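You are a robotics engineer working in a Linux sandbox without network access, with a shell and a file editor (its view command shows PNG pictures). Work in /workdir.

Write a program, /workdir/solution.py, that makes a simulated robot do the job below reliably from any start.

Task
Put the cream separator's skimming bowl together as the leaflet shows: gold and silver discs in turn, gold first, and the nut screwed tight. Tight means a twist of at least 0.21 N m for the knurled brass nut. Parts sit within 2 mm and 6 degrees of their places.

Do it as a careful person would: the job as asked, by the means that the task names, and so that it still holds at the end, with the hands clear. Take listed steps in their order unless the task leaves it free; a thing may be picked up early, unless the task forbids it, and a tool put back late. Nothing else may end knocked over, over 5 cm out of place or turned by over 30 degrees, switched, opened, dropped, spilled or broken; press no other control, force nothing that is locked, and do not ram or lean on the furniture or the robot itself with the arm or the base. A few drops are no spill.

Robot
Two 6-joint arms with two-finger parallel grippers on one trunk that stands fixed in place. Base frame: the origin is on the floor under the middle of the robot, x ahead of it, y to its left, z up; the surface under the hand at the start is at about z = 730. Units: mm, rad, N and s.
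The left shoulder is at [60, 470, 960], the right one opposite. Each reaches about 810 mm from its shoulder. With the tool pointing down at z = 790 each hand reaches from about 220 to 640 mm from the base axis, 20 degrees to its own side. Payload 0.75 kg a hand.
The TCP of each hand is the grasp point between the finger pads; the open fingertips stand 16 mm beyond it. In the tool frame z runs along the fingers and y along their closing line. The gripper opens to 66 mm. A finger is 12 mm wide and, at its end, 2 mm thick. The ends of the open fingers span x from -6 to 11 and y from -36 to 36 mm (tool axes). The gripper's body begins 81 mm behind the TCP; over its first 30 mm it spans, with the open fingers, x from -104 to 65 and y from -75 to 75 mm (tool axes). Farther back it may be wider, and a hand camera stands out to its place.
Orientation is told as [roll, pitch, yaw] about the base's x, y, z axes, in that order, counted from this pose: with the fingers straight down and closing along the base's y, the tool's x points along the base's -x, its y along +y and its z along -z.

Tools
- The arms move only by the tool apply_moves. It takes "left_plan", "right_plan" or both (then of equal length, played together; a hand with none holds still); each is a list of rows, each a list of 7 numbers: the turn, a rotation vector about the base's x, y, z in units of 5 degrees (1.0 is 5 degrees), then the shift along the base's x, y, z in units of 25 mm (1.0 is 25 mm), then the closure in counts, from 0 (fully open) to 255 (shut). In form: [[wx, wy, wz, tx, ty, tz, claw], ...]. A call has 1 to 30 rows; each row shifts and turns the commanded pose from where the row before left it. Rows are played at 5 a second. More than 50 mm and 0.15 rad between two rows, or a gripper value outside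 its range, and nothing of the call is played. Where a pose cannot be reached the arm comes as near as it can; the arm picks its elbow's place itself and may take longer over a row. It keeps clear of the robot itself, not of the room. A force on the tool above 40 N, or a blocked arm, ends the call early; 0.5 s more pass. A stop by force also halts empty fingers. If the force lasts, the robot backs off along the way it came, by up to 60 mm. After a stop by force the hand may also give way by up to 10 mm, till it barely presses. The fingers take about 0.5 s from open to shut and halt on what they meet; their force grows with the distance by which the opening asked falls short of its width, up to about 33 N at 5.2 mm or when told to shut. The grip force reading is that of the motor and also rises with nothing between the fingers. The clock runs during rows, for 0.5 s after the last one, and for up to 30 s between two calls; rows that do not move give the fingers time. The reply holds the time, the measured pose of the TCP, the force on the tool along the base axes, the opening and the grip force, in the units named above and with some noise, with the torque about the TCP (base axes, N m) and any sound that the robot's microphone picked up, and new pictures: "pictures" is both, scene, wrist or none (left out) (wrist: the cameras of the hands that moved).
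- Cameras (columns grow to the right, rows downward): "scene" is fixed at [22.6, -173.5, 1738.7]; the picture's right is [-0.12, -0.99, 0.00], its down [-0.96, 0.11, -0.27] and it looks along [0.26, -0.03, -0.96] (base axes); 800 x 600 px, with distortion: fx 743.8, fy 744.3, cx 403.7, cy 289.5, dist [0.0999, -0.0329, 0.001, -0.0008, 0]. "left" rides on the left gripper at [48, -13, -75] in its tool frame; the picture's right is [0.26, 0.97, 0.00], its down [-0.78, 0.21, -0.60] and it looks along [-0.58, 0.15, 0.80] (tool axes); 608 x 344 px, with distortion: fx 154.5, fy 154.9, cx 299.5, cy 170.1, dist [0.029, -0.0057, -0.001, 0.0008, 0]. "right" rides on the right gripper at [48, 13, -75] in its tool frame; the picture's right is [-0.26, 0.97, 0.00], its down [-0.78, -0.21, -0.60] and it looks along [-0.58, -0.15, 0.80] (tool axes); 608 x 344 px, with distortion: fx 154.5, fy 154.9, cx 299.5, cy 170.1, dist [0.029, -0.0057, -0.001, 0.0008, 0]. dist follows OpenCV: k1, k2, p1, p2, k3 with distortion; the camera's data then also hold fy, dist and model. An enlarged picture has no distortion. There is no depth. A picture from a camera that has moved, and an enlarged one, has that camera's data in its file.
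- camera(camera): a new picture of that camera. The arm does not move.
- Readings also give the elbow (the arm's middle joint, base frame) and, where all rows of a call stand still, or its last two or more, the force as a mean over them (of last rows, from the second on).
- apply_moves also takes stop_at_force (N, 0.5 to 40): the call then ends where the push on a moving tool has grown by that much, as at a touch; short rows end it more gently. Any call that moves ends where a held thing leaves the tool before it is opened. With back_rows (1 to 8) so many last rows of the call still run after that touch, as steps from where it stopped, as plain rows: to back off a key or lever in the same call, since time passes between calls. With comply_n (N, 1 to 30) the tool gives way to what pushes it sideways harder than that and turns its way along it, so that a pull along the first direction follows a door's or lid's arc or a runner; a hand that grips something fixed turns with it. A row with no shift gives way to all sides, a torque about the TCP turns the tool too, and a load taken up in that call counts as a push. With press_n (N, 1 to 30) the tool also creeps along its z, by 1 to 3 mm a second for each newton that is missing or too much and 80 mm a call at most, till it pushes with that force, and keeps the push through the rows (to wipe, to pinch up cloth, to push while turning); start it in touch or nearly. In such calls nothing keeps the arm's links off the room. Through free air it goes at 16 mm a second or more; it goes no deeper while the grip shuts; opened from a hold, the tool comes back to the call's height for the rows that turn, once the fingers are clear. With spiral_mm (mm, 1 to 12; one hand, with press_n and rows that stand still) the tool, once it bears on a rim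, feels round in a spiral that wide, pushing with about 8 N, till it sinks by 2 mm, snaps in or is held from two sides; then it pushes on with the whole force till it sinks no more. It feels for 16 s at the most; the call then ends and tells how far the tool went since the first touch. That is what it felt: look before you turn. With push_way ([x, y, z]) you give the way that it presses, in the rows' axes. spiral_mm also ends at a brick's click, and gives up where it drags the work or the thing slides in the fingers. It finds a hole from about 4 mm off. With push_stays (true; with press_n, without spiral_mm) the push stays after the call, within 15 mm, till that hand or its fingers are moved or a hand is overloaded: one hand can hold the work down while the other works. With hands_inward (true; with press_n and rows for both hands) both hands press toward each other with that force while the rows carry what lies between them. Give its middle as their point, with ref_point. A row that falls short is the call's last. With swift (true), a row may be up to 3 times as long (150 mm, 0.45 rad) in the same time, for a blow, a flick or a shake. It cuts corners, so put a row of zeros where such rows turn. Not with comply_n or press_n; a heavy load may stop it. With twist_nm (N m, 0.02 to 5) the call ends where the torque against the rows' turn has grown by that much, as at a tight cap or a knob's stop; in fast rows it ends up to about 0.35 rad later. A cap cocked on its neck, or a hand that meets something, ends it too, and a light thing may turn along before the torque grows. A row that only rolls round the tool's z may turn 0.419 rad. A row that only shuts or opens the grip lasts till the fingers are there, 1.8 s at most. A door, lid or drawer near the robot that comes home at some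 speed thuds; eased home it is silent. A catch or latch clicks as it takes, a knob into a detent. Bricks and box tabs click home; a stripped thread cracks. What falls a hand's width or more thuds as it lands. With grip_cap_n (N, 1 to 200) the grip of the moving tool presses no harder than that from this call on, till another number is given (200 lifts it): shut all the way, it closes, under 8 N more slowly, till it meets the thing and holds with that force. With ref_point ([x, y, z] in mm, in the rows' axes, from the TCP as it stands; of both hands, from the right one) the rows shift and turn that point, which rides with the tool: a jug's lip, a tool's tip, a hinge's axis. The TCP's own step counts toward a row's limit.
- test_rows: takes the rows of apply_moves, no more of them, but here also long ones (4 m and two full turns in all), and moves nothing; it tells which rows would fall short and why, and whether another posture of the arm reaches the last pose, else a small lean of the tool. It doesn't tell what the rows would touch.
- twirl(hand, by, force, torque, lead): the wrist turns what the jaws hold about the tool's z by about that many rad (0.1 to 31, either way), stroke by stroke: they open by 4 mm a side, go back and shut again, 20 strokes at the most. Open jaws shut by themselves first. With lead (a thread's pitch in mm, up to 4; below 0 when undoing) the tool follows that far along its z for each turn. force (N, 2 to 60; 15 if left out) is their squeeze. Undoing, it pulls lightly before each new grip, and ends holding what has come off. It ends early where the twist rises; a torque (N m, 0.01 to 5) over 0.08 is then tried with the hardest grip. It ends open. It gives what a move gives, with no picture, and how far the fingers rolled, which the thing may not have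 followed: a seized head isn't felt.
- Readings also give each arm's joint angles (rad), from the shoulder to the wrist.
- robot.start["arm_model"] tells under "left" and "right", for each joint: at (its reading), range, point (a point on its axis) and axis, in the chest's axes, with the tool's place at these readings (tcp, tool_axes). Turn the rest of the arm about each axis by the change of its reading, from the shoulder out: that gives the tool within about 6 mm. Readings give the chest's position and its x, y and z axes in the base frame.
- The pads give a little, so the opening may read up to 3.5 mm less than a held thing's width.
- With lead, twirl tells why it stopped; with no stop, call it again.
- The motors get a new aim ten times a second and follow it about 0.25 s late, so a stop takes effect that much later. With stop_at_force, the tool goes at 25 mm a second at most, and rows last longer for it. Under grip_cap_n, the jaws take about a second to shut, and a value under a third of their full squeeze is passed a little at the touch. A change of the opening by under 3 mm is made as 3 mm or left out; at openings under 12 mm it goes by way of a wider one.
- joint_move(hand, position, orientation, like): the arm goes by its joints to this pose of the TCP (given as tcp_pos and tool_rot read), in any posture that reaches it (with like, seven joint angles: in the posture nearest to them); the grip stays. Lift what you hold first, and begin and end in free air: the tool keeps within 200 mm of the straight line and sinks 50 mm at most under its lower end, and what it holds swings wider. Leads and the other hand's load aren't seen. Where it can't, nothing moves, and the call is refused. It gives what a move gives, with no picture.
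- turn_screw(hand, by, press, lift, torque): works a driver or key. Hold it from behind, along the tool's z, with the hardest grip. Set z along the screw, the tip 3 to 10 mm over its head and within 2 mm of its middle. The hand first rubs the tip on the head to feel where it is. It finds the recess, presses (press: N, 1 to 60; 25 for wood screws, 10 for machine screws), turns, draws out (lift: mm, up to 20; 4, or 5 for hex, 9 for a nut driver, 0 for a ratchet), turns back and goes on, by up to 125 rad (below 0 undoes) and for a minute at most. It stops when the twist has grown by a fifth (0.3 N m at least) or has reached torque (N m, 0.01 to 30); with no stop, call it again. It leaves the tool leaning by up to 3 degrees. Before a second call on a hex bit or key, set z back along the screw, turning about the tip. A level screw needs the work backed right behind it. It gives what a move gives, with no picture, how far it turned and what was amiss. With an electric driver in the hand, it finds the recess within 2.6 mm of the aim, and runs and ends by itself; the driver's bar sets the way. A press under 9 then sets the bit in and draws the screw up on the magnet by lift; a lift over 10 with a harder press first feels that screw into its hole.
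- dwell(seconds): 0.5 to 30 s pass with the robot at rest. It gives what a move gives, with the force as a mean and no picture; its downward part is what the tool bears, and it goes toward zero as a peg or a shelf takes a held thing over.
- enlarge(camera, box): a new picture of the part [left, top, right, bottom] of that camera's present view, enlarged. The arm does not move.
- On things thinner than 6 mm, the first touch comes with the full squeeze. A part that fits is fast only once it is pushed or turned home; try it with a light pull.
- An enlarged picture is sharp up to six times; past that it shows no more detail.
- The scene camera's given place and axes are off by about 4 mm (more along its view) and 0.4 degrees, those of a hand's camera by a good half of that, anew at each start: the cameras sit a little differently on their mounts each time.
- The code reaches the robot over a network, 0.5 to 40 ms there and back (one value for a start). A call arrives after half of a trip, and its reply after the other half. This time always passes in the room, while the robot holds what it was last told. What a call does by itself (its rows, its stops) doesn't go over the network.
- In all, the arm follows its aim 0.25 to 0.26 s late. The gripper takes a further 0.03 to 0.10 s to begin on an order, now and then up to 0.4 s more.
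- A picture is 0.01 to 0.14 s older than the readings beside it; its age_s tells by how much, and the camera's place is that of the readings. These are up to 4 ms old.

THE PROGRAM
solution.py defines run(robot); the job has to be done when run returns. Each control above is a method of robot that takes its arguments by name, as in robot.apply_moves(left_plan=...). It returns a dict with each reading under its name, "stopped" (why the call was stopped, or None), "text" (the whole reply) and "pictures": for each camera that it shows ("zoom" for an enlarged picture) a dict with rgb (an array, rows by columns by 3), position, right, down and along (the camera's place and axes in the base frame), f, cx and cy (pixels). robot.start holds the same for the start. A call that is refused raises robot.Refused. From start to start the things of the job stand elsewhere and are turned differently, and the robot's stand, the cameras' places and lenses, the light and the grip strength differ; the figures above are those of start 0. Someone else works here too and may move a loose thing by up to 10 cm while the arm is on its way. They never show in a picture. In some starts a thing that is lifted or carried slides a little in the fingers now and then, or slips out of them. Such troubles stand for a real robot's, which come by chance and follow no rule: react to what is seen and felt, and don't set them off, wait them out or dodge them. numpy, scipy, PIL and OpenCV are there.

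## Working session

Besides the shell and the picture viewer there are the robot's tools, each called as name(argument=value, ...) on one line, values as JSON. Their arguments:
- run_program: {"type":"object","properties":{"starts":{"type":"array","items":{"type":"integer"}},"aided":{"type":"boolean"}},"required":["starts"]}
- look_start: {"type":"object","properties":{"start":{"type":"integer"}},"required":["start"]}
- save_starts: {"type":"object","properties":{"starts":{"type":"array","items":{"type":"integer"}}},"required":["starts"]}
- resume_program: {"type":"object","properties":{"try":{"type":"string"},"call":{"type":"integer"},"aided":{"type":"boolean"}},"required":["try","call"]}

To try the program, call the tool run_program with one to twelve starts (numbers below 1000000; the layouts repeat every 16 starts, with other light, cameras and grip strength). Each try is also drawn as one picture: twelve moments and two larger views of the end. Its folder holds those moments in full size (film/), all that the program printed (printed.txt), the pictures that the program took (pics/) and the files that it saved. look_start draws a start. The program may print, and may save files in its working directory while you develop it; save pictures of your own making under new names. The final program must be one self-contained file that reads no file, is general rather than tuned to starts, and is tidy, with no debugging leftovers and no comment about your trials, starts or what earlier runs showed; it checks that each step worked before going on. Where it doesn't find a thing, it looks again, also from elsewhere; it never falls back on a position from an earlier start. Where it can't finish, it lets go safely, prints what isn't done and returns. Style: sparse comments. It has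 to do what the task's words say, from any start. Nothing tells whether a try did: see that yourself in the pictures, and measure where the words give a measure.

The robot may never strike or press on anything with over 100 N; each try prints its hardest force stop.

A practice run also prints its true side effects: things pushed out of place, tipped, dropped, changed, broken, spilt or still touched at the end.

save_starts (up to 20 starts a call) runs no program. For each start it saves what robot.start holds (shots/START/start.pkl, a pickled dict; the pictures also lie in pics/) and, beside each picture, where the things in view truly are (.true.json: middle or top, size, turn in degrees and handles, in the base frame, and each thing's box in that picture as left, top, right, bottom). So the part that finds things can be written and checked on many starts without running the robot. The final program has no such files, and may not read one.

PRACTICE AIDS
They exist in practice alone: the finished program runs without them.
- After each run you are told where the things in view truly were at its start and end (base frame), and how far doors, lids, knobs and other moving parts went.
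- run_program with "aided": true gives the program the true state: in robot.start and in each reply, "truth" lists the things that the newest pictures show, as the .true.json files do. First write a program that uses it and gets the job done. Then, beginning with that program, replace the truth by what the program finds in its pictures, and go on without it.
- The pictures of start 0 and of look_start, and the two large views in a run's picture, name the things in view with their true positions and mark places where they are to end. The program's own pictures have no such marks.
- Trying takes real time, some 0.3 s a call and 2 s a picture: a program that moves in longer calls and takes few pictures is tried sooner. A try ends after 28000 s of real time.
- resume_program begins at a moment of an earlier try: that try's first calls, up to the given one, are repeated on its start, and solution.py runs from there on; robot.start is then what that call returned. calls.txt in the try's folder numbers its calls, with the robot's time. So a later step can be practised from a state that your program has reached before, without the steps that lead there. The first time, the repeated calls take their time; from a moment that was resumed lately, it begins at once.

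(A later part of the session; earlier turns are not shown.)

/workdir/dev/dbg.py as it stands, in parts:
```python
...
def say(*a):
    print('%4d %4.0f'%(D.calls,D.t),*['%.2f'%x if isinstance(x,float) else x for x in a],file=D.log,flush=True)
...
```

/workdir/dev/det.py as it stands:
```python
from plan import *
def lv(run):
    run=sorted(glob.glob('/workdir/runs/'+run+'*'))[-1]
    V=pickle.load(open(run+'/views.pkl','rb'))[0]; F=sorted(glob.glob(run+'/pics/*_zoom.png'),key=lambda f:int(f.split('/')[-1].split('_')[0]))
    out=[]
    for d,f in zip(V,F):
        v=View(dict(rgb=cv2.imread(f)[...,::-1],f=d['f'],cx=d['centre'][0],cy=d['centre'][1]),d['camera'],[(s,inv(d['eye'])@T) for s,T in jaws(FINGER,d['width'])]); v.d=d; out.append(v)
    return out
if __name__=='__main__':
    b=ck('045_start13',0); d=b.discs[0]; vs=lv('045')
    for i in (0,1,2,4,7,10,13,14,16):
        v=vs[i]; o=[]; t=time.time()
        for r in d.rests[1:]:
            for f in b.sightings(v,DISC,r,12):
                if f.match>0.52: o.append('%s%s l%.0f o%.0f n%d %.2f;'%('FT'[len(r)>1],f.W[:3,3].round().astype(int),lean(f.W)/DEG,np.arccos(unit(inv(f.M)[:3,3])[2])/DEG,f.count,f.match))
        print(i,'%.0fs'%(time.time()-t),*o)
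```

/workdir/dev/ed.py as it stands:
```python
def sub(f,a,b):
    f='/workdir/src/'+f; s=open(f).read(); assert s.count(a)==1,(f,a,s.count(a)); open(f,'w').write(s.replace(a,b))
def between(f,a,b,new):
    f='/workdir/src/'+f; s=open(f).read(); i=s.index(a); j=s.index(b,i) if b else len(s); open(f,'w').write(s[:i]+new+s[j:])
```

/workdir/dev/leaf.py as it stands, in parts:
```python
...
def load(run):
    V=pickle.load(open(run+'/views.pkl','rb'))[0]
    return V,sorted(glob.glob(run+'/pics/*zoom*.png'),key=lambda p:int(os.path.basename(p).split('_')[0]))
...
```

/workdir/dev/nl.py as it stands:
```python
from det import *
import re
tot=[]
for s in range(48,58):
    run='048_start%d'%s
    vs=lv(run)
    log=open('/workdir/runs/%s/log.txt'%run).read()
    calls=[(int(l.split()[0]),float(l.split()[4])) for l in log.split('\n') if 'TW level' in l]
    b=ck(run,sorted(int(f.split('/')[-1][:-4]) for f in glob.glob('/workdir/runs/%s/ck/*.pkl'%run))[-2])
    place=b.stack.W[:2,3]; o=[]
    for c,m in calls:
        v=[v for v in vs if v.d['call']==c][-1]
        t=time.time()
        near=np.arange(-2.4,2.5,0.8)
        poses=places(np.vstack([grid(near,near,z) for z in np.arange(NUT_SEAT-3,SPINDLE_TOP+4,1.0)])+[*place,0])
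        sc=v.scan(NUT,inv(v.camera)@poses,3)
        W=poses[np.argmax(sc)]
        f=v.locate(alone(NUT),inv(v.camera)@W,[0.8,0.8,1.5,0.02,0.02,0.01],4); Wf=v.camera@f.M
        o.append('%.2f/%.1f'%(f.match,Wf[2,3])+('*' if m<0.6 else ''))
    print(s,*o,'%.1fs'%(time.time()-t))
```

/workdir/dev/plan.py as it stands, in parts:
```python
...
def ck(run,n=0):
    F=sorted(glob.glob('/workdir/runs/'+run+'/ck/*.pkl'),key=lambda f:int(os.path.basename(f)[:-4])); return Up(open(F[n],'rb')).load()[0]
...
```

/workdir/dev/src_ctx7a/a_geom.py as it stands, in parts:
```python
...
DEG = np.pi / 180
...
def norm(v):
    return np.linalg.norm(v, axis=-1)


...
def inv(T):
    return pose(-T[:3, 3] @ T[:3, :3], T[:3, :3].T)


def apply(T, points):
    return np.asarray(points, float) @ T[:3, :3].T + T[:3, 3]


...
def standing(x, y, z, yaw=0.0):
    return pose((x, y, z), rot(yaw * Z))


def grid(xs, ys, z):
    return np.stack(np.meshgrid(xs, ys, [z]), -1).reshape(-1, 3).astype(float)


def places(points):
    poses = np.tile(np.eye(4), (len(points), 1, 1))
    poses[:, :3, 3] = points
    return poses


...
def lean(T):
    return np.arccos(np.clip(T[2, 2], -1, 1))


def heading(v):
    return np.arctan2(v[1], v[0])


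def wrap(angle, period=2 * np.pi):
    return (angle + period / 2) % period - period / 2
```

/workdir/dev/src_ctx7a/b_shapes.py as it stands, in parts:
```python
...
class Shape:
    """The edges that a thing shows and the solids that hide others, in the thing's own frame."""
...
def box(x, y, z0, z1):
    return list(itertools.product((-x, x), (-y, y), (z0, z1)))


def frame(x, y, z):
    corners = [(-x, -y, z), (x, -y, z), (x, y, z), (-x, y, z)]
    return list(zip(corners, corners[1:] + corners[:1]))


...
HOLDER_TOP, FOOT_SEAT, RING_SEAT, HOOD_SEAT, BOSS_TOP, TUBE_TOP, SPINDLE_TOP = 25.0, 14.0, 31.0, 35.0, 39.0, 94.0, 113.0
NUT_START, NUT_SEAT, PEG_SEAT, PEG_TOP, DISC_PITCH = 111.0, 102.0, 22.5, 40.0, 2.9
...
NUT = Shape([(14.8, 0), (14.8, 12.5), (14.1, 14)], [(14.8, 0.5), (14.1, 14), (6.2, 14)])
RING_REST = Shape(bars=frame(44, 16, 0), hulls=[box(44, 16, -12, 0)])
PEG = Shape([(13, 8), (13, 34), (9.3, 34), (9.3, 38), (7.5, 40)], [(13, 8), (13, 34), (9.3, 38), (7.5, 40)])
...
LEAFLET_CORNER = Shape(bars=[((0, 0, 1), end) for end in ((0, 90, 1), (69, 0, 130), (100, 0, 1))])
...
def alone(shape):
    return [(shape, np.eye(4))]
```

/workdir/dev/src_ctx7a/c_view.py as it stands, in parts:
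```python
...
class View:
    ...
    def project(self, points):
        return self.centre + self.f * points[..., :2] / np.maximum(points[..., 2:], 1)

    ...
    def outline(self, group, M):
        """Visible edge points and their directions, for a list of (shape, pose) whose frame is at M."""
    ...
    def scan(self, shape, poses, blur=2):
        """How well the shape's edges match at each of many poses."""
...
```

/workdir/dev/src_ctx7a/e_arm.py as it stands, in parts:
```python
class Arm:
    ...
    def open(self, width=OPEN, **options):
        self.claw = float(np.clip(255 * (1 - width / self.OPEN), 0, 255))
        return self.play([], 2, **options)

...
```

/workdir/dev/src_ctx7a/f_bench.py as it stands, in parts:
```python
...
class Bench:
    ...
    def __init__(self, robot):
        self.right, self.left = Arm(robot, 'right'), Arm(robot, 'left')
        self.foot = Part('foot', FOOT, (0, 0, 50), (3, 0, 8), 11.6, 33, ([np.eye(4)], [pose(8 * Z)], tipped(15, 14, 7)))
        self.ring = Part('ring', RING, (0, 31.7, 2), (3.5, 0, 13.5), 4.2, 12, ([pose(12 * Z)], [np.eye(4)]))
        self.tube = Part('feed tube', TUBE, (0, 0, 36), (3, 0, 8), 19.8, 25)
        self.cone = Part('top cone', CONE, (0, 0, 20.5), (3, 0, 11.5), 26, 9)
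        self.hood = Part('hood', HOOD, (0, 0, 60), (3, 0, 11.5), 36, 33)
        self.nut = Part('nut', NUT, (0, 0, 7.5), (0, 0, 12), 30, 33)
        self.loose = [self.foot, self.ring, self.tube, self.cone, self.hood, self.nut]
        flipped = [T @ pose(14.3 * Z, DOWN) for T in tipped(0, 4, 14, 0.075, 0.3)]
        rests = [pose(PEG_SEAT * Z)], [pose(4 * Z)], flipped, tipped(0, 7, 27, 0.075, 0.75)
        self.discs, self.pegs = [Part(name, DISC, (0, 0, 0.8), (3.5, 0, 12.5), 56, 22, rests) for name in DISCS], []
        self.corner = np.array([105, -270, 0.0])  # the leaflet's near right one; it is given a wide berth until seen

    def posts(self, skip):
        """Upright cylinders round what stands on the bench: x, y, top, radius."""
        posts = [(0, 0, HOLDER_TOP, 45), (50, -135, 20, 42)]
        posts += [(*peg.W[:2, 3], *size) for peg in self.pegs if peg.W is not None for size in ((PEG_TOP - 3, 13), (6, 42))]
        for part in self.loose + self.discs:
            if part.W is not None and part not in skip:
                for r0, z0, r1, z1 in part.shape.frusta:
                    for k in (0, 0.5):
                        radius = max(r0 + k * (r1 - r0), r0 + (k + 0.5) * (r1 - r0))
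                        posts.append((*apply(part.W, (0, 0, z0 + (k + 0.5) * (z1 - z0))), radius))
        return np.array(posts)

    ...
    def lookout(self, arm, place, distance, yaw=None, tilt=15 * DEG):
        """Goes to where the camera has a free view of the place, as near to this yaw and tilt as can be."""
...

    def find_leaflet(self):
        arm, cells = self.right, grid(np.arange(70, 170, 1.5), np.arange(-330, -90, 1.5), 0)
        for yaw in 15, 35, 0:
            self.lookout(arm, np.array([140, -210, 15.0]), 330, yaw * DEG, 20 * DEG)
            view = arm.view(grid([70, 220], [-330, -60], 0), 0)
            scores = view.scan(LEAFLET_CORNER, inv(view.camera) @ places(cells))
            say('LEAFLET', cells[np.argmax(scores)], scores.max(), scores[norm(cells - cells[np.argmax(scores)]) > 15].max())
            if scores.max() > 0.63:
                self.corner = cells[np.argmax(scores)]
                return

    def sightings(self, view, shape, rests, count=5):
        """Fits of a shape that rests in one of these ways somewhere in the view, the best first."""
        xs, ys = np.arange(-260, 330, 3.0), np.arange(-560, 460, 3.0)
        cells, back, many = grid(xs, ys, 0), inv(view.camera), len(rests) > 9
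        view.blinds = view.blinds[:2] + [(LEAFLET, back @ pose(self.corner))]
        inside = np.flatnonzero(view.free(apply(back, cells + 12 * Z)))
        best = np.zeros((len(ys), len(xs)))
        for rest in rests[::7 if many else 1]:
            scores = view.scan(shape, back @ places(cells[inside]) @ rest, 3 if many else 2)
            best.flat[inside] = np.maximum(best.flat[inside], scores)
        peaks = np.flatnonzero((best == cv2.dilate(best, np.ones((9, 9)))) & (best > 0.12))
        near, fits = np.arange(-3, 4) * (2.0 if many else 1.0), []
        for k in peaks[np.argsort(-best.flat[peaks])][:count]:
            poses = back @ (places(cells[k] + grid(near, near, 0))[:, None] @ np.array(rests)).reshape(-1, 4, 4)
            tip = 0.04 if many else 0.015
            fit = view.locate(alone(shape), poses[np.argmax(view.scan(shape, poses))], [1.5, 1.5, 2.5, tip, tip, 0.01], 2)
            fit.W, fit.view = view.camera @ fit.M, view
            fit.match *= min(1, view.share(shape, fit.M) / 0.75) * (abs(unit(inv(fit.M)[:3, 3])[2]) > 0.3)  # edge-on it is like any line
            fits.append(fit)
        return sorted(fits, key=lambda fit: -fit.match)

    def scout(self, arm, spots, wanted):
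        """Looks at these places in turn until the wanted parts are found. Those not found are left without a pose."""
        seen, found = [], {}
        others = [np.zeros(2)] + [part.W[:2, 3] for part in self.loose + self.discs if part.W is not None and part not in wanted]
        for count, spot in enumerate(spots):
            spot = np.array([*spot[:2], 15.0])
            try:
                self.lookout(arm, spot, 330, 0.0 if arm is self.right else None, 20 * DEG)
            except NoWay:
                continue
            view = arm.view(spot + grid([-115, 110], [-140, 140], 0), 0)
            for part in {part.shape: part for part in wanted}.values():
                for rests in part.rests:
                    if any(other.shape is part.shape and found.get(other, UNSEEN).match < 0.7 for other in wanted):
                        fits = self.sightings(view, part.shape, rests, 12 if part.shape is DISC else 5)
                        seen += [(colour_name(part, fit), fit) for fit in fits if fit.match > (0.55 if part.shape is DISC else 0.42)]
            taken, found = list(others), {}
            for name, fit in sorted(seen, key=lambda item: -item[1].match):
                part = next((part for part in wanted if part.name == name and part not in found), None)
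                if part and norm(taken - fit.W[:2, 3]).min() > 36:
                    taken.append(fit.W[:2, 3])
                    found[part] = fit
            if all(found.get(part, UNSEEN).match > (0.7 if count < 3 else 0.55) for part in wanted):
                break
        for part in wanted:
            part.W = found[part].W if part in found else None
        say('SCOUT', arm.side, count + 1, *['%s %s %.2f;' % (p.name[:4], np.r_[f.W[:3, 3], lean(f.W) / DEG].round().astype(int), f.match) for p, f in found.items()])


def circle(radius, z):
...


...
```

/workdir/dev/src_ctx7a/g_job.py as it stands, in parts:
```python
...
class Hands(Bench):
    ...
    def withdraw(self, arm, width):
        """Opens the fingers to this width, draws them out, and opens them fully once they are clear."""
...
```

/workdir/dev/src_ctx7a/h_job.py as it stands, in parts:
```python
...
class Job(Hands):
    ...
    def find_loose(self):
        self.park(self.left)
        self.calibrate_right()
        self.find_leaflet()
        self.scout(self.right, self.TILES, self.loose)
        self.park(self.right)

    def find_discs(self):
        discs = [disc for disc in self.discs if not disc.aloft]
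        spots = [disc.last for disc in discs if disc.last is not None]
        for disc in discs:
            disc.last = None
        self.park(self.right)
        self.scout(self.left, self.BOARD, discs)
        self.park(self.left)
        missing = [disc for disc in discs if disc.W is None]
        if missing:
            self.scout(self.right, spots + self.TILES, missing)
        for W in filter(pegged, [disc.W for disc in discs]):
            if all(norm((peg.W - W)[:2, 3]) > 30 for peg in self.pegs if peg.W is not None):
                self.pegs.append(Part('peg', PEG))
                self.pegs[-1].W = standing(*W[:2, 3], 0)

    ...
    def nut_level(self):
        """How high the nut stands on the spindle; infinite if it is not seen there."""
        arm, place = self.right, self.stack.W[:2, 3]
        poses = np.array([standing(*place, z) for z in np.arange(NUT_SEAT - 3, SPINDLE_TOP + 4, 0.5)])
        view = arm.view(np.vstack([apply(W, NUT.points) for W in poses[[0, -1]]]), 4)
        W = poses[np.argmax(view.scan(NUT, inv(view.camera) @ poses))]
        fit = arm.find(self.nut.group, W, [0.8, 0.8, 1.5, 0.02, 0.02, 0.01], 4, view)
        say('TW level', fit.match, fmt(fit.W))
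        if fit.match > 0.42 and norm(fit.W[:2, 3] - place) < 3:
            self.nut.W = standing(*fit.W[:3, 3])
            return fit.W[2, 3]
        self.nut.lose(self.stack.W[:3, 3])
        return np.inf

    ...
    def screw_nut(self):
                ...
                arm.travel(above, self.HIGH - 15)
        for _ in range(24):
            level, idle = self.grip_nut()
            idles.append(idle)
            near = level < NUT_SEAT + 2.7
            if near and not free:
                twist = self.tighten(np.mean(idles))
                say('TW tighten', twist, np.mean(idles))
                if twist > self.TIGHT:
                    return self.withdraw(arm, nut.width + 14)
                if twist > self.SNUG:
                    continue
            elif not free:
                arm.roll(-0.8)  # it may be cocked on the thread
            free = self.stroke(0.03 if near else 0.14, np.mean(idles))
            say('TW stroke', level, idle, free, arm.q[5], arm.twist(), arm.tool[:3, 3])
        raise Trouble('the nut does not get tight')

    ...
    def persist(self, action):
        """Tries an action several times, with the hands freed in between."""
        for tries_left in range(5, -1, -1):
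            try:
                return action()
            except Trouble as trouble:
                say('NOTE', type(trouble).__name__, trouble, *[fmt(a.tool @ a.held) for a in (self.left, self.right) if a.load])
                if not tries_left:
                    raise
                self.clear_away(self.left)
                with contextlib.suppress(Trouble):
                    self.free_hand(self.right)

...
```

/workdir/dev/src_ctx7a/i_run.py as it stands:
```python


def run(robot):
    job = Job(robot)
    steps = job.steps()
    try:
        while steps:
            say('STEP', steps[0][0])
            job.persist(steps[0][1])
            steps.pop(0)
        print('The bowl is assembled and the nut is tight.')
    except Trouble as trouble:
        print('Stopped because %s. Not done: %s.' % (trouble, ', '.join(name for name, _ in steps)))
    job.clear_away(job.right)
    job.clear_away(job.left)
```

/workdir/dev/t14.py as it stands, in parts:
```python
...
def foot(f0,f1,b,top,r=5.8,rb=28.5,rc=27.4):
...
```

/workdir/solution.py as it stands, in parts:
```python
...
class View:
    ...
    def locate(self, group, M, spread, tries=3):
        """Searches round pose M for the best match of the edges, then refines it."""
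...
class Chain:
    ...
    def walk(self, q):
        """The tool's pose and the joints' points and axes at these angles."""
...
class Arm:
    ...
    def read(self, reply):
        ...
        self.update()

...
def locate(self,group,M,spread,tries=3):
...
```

```bash
cd /workdir/dev && sed -i 's/^    b=ck(run,.*$/    b=ck(run,-2)/' nl.py && python3 nl.py
```

```text
48 0.77/110.9 0.78/110.1 0.81/109.1 0.79/108.3 0.81/107.3 0.78/106.2 0.76/106.2 0.80/104.3 0.78/103.4 0.79/103.3 0.1s
49 0.79/111.0 0.82/109.4 0.84/108.5 0.85/107.8 0.83/106.9 0.81/105.6 0.85/104.9 0.84/103.8 0.84/103.4 0.79/102.3 0.1s
50 0.80/110.6 0.85/109.9 0.81/108.8 0.80/108.6 0.78/107.0 0.82/106.3 0.79/105.4 0.78/104.1 0.81/103.6 0.82/102.4 0.1s
51 0.80/111.1 0.79/110.2 0.83/109.0 0.82/108.1 0.81/107.3 0.82/106.1 0.79/104.8 0.81/104.3 0.79/103.5 0.84/102.1 0.1s
52 0.79/110.9 0.82/109.7* 0.72/110.1* 0.82/110.2 0.78/109.7 0.82/108.5 0.81/107.5* 0.81/107.8 0.80/107.8 0.80/106.9 0.74/105.8 0.77/104.9 0.75/103.9 0.78/103.2 0.77/102.7 0.1s
53 0.81/110.9 0.81/109.4 0.84/108.5 0.83/107.5 0.83/106.9 0.82/105.8 0.82/104.7 0.77/103.7 0.85/102.9 0.82/102.2 0.1s
54 0.79/111.3 0.81/110.0 0.85/108.9 0.85/108.3 0.81/107.2 0.81/105.9 0.84/105.2 0.83/104.6 0.87/103.3 0.81/102.7 0.1s
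55 0.82/111.7 0.83/110.8 0.83/110.3 0.83/109.4 0.82/108.2 0.83/107.0 0.82/106.6 0.79/105.1 0.80/104.1 0.81/103.2 0.80/102.9 0.1s
56 0.85/110.8 0.85/109.9 0.84/109.0 0.83/108.0 0.84/107.0 0.83/105.9 0.84/104.9 0.82/104.0 0.82/103.0 0.83/103.0 0.1s
57 0.83/110.7 0.85/109.6 0.85/108.7* 0.72/110.3 0.85/108.6 0.83/107.6 0.83/107.1 0.82/105.7 0.80/105.1 0.83/104.1 0.83/103.0 0.78/101.9 0.1s
```

```bash
cd /workdir && python3 - <<'EOF'
import sys; sys.path.insert(0,'dev')
from ed import *
sub('h_job.py',"""        arm, place = self.right, self.stack.W[:2, 3]
        poses = np.array([standing(*place, z) for z in np.arange(NUT_SEAT - 3, SPINDLE_TOP + 4, 0.5)])
        view = arm.view(np.vstack([apply(W, NUT.points) for W in poses[[0, -1]]]), 4)
        W = poses[np.argmax(view.scan(NUT, inv(view.camera) @ poses))]
""","""        arm, place, near = self.right, self.stack.W[:2, 3], np.arange(-3, 4) * 0.8
        heights = np.arange(NUT_SEAT - 3, SPINDLE_TOP + 4)
        view = arm.view(np.vstack([NUT.points + (*place, z) for z in heights[[0, -1]]]), 4)
        poses = places(np.vstack([grid(near, near, z) for z in heights]) + (*place, 0))
        W = poses[np.argmax(view.scan(NUT, inv(view.camera) @ poses, 3))]
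""")
sub('h_job.py',"            if all(norm((peg.W - W)[:2, 3]) > 30 for peg in self.pegs if peg.W is not None):\n","            if not self.at_peg(W):\n")
sub('f_bench.py',"""    def posts(self, skip):
""","""    def at_peg(self, W):
        return any(norm((peg.W - W)[:2, 3]) < 27 for peg in self.pegs if peg.W is not None)

    def posts(self, skip):
""")
sub('f_bench.py',"                if part and norm(taken - fit.W[:2, 3]).min() > 36:\n","                if part and norm(taken - fit.W[:2, 3]).min() > 36 and not (part is self.nut and self.at_peg(fit.W)):\n")
EOF
python3 - <<'EOF'
import json,glob
for s in range(16):
    T={}
    for f in glob.glob('/workdir/shots/%d/**/*.true.json'%s,recursive=True):
        d=json.load(open(f)); d=d if isinstance(d,list) else d.get('things',d)
        for t in d: T[t['name']]=t
    print(s,[(k[:14],[round(x) for x in t['centre']],t.get('size'),t.get('turn_deg',t.get('yaw'))) for k,t in T.items() if 'socket' in k or 'holder' in k or 'clamp' in k or 'vice' in k])
print([k for k in T]); print(next(iter(T.values())))
EOF
grep -c LEAFLET runs/048*/log.txt | tr '\n' ' '; grep -h LEAFLET runs/048*/log.txt | awk '{print $(NF-1), $NF}' | tr '\n' ';'
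```

```text
0 [('square socket ', [455, -295, 740], [60.0, 60.0, 20.0], -90.0)]
1 []
2 []
3 []
4 [('square socket ', [455, -295, 740], [60.0, 60.0, 20.0], -90.0)]
5 [('square socket ', [505, -345, 740], [60.0, 60.0, 20.0], -90.0)]
6 []
7 []
8 []
9 []
10 []
11 []
12 []
13 []
14 []
15 []
['bowl foot with spindle', 'red sealing ring', 'feed tube', 'gold cone disc', 'silver cone disc', 'white top cone', 'bowl hood', 'knurled brass nut', 'dark locking bar']
{'name': 'bowl foot with spindle', 'centre': [295.0, -344.0, 779.0], 'size': [70.0, 70.0, 99.0], 'yaw': -141.0, 'tilt': 0, 'foot_top_z': [730.0, 829.0]}
runs/048_start48/log.txt:1 runs/048_start49/log.txt:1 runs/048_start50/log.txt:1 runs/048_start51/log.txt:1 runs/048_start52/log.txt:3 runs/048_start53/log.txt:1 runs/048_start54/log.txt:1 runs/048_start55/log.txt:1 runs/048_start56/log.txt:1 runs/048_start57/log.txt:1 0.76 0.51;0.80 0.55;0.84 0.63;0.75 0.47;0.57 0.40;0.59 0.38;0.63 0.51;0.72 0.52;0.84 0.55;0.80 0.44;0.83 0.65;0.79 0.51;
```

```bash
cd /workdir/dev && cat > rs.py <<'EOF'
from det import *
REST=Shape(bars=frame(30,30,20)+frame(30,30,0)+frame(12,12,20),hulls=[box(30,30,0,20)])
ims=[]
for s in range(48,58):
    run='048_start%d'%s
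    vs=lv(run); b=ck(run,0); c0=int(os.path.basename(sorted(glob.glob('/workdir/runs/%s/ck/*.pkl'%run),key=lambda f:int(os.path.basename(f)[:-4]))[0])[:-4])
    o=[]; best=None
    for v in vs:
        if v.d['call']>c0 or v.f>420 or v.d['call']<14: continue
        t=time.time()
        fs=[f for f in b.sightings(v,REST,[standing(0,0,0,y*DEG) for y in range(0,90,10)],4) if norm(f.W[:2,3])>36]
        for f in fs[:2]:
            if f.match>0.4: o.append('c%d %s y%.0f %.2f;'%(v.d['call'],f.W[:3,3].round().astype(int),wrap(heading(f.W[:3,0]),np.pi/2)/DEG,f.match))
            if best is None or f.match>best.match: best=f
    print(s,*o,'%.0fs'%(time.time()-t))
    v=best.view; im=np.ascontiguousarray(v.rgb[...,::-1].astype('u1')); p,_=v.outline(alone(REST),best.M)
    for u in v.project(apply(best.M,p)): cv2.circle(im,tuple(np.int32(u)),1,(255,0,255),-1)
    u=np.int32(v.project(best.M[:3,3])); im=np.pad(im,((110,110),(110,110),(0,0))); ims.append(im[u[1]:u[1]+220,u[0]:u[0]+220])
cv2.imwrite('m0.png',np.vstack([np.hstack(ims[:5]),np.hstack(ims[5:])]))
EOF
python3 rs.py
```

```text
48 c19 [  51 -136   -3] y0 0.81; c23 [ -33 -123   -1] y40 0.40; c25 [  49 -135    0] y0 0.44; 1s
49 c19 [  51 -120   -1] y-1 0.64; 1s
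50 c19 [  51 -136   -2] y0 0.83; 1s
51 c19 [  51 -136   -2] y0 0.83; c25 [ 105 -473    0] y-0 0.43; 1s
52 c23 [  50 -135   -1] y0 0.63; 1s
53 c19 [  51 -136   -2] y0 0.81; c25 [  49 -137    0] y0 0.43; 1s
54 c19 [  51 -135   -2] y0 0.83; c25 [  55 -135    0] y0 0.46; 1s
55 c19 [  50 -137   -2] y0 0.82; 1s
56 c19 [  51 -136   -3] y0 0.80; c25 [  50 -136    0] y0 0.40; 1s
57 1s
```

View /workdir/dev/m0.png

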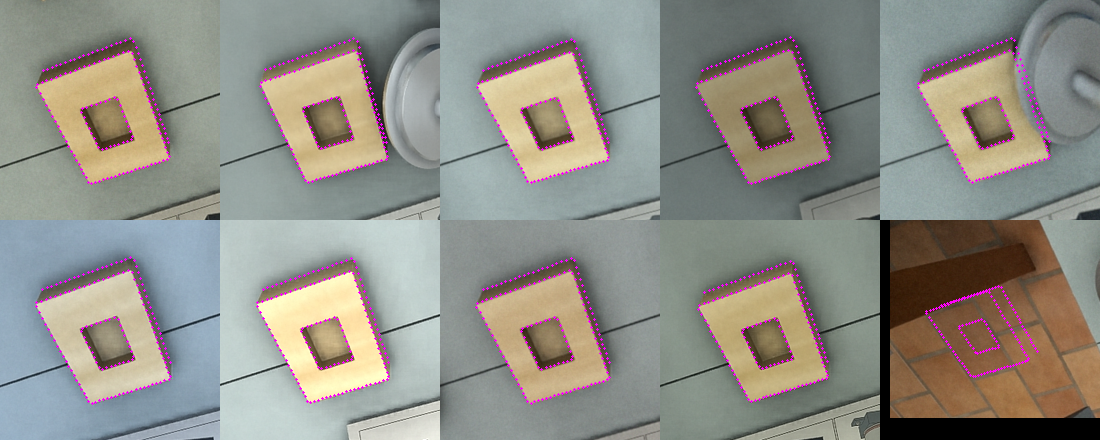

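```bash
cd /workdir && python3 - <<'EOF'
import sys; sys.path.insert(0,'dev')
from ed import *
sub('b_shapes.py',"RING_REST = ","FOOT_REST = Shape(bars=frame(30, 30, 20) + frame(30, 30, 0) + frame(12, 12, 20), hulls=[box(30, 30, 0, 20)])\nRING_REST = ")
sub('f_bench.py',"""        self.corner = np.array([105, -270, 0.0])  # the leaflet's near right one; it is given a wide berth until seen
""","""        self.corner = np.array([105, -270, 0.0])  # of the zone that is kept clear for the leaflet; wide until that is seen
        self.blocks = []  # where the foot's rest has been seen
""")
sub('f_bench.py',"        posts = [(0, 0, HOLDER_TOP, 45), (50, -135, 20, 42)]\n","        posts = [(0, 0, HOLDER_TOP, 45)] + [(*W[:2, 3], 20, 42) for W in self.blocks]\n")
between('f_bench.py',"    def find_leaflet(self):","    def sightings(",'''    def find_obstacles(self):
        """Looks for the leaflet's near right corner and for the foot's rest."""
        arm, cells = self.right, grid(np.arange(70, 170, 1.5), np.arange(-330, -90, 1.5), 0)
        for yaw in 15, 35, 0:
            self.lookout(arm, np.array([140, -210, 15.0]), 330, yaw * DEG, 20 * DEG)
            view = arm.view(grid([70, 220], [-330, -60], 0), 0)
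            scores = view.scan(LEAFLET_CORNER, inv(view.camera) @ places(cells))
            fits = self.sightings(view, FOOT_REST, [standing(0, 0, 0, turn * DEG) for turn in range(0, 90, 10)])
            self.blocks += [fit.W for fit in fits if fit.match > 0.55]
            say('LEAFLET', cells[np.argmax(scores)], scores.max(), scores[norm(cells - cells[np.argmax(scores)]) > 15].max(), [W[:3, 3] for W in self.blocks])
            if scores.max() > 0.63:
                self.corner = cells[np.argmax(scores)]
                return

''')
sub('h_job.py',"""        self.find_leaflet()
        self.scout(self.right, self.TILES, self.loose)
""","""        self.find_obstacles()
        self.scout(self.right, self.TILES, self.loose)
        if self.foot.W is not None and self.foot.W[2, 3] > 4 and lean(self.foot.W) < 4 * DEG:  # it stands in its rest
            self.blocks.append(self.foot.W)
""")
sub('h_job.py',"""                if twist > self.TIGHT:
                    return self.withdraw(arm, nut.width + 14)
""","""                if twist > self.TIGHT:
                    print('The nut takes a twist of %.2f N m.' % twist)
                    return self.withdraw(arm, nut.width + 14)
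""")
sub('h_job.py',"""                if not tries_left:
                    raise
""","""                if not tries_left:
                    raise
                print('Trying again, as %s.' % trouble)
""")
sub('i_run.py',"    except Trouble as trouble:\n","    except Exception as trouble:\n")
EOF
grep -n "def find_obstacles" -A 16 src/f_bench.py | cut -c1-140; grep -n "def sightings" src/f_bench.py; cat dev/ed.py
```

```text
191:    def find_obstacles(self):
192-        """Looks for the leaflet's near right corner and for the foot's rest."""
193-        arm, cells = self.right, grid(np.arange(70, 170, 1.5), np.arange(-330, -90, 1.5), 0)
194-        for yaw in 15, 35, 0:
195-            self.lookout(arm, np.array([140, -210, 15.0]), 330, yaw * DEG, 20 * DEG)
196-            view = arm.view(grid([70, 220], [-330, -60], 0), 0)
197-            scores = view.scan(LEAFLET_CORNER, inv(view.camera) @ places(cells))
198-            fits = self.sightings(view, FOOT_REST, [standing(0, 0, 0, turn * DEG) for turn in range(0, 90, 10)])
199-            self.blocks += [fit.W for fit in fits if fit.match > 0.55]
200-            say('LEAFLET', cells[np.argmax(scores)], scores.max(), scores[norm(cells - cells[np.argmax(scores)]) > 15].max(), [W[:3, 3] 
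201-            if scores.max() > 0.63:
202-                self.corner = cells[np.argmax(scores)]
203-                return
204-
205-    def sightings(self, view, shape, rests, count=5):
206-        """Fits of a shape that rests in one of these ways somewhere in the view, the best first."""
207-        xs, ys = np.arange(-260, 330, 3.0), np.arange(-560, 460, 3.0)
205:    def sightings(self, view, shape, rests, count=5):
def sub(f,a,b):
    f='/workdir/src/'+f; s=open(f).read(); assert s.count(a)==1,(f,a,s.count(a)); open(f,'w').write(s.replace(a,b))
def between(f,a,b,new):
    f='/workdir/src/'+f; s=open(f).read(); i=s.index(a); j=s.index(b,i) if b else len(s); open(f,'w').write(s[:i]+new+s[j:])
```

```bash
cd /workdir && cat > dev/final.sh <<'EOF'
#!/bin/sh
cd /workdir; cat src/[a-z]_*.py | grep -v '^ *say(' | python3 -c "
import sys,re
s=sys.stdin.read()
s=re.sub(r'\n+(?=(class |def |# -{20}))','\n\n\n',s)
s=re.sub(r'(# -{20,} [a-z ]+)\n\n\n',r'\1\n\n',s)
sys.stdout.write(s.rstrip()+'\n')" > solution.py; python3 -m py_compile solution.py
EOF
chmod +x dev/final.sh && dev/final.sh && python3 - <<'EOF'
import ast,re,collections
src=open('/workdir/solution.py').read(); tree=ast.parse(src)
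words=collections.Counter(re.findall(r'[A-Za-z_]\w*',src))
for n in ast.walk(tree):
    if isinstance(n,(ast.FunctionDef,ast.ClassDef)) and words[n.name]<2: print('unused def',n.name)
    if isinstance(n,ast.Name) and isinstance(n.ctx,ast.Store) and words[n.id]<2: print('unused name',n.id,n.lineno)
    if isinstance(n,ast.Attribute) and isinstance(n.ctx,ast.Store) and words[n.attr]<2: print('unused attr',n.attr,n.lineno)
    if isinstance(n,ast.FunctionDef):
        st={x.id for x in ast.walk(n) if isinstance(x,ast.Name) and isinstance(x.ctx,ast.Store)}|{a.arg for a in n.args.args}
        ld={x.id for x in ast.walk(n) if isinstance(x,ast.Name) and isinstance(x.ctx,ast.Load)}
        if st-ld-{'_','self'}: print('unused local',n.name,st-ld-{'_','self'})
print(len(src.split('\n')),'lines; longest',max(map(len,src.split('\n'))), 'say' in words, [w for w in ('fmt','truth','open(','pickle') if w+'' in src and w!='open('])
EOF
cd dev && cat > nl2.py <<'EOF'
from det import *
for s in range(48,58):
    run='048_start%d'%s; vs=lv(run)
    log=open('/workdir/runs/%s/log.txt'%run).read()
    c=[int(l.split()[0]) for l in log.split('\n') if 'SEATED hood' in l][-1]
    place=ck(run,-2).stack.W[:2,3]; v=[v for v in vs if v.d['call']==c][-1]; near=np.arange(-3,4)*0.8
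    poses=places(np.vstack([grid(near,near,z) for z in np.arange(NUT_SEAT-3,SPINDLE_TOP+4)])+[*place,0])
    W=poses[np.argmax(v.scan(NUT,inv(v.camera)@poses,3))]
    print('%.2f'%v.locate(alone(NUT),inv(v.camera)@W,[0.8,0.8,1.5,0.02,0.02,0.01],4).match,end=' ')
EOF
python3 nl2.py
```

```text
unused def run
1637 lines; longest 139 False []
0.24 0.27 0.29 0.22 0.22 0.27 0.27 0.20 0.27 0.29 
```

```bash
cd /workdir; cp solution.py dev/final_049.py; awk 'length>132{print FILENAME": "FNR": "length}' solution.py
```

```text
solution.py: 393: 136
solution.py: 509: 139
solution.py: 707: 133
solution.py: 769: 138
solution.py: 957: 137
solution.py: 976: 133
```

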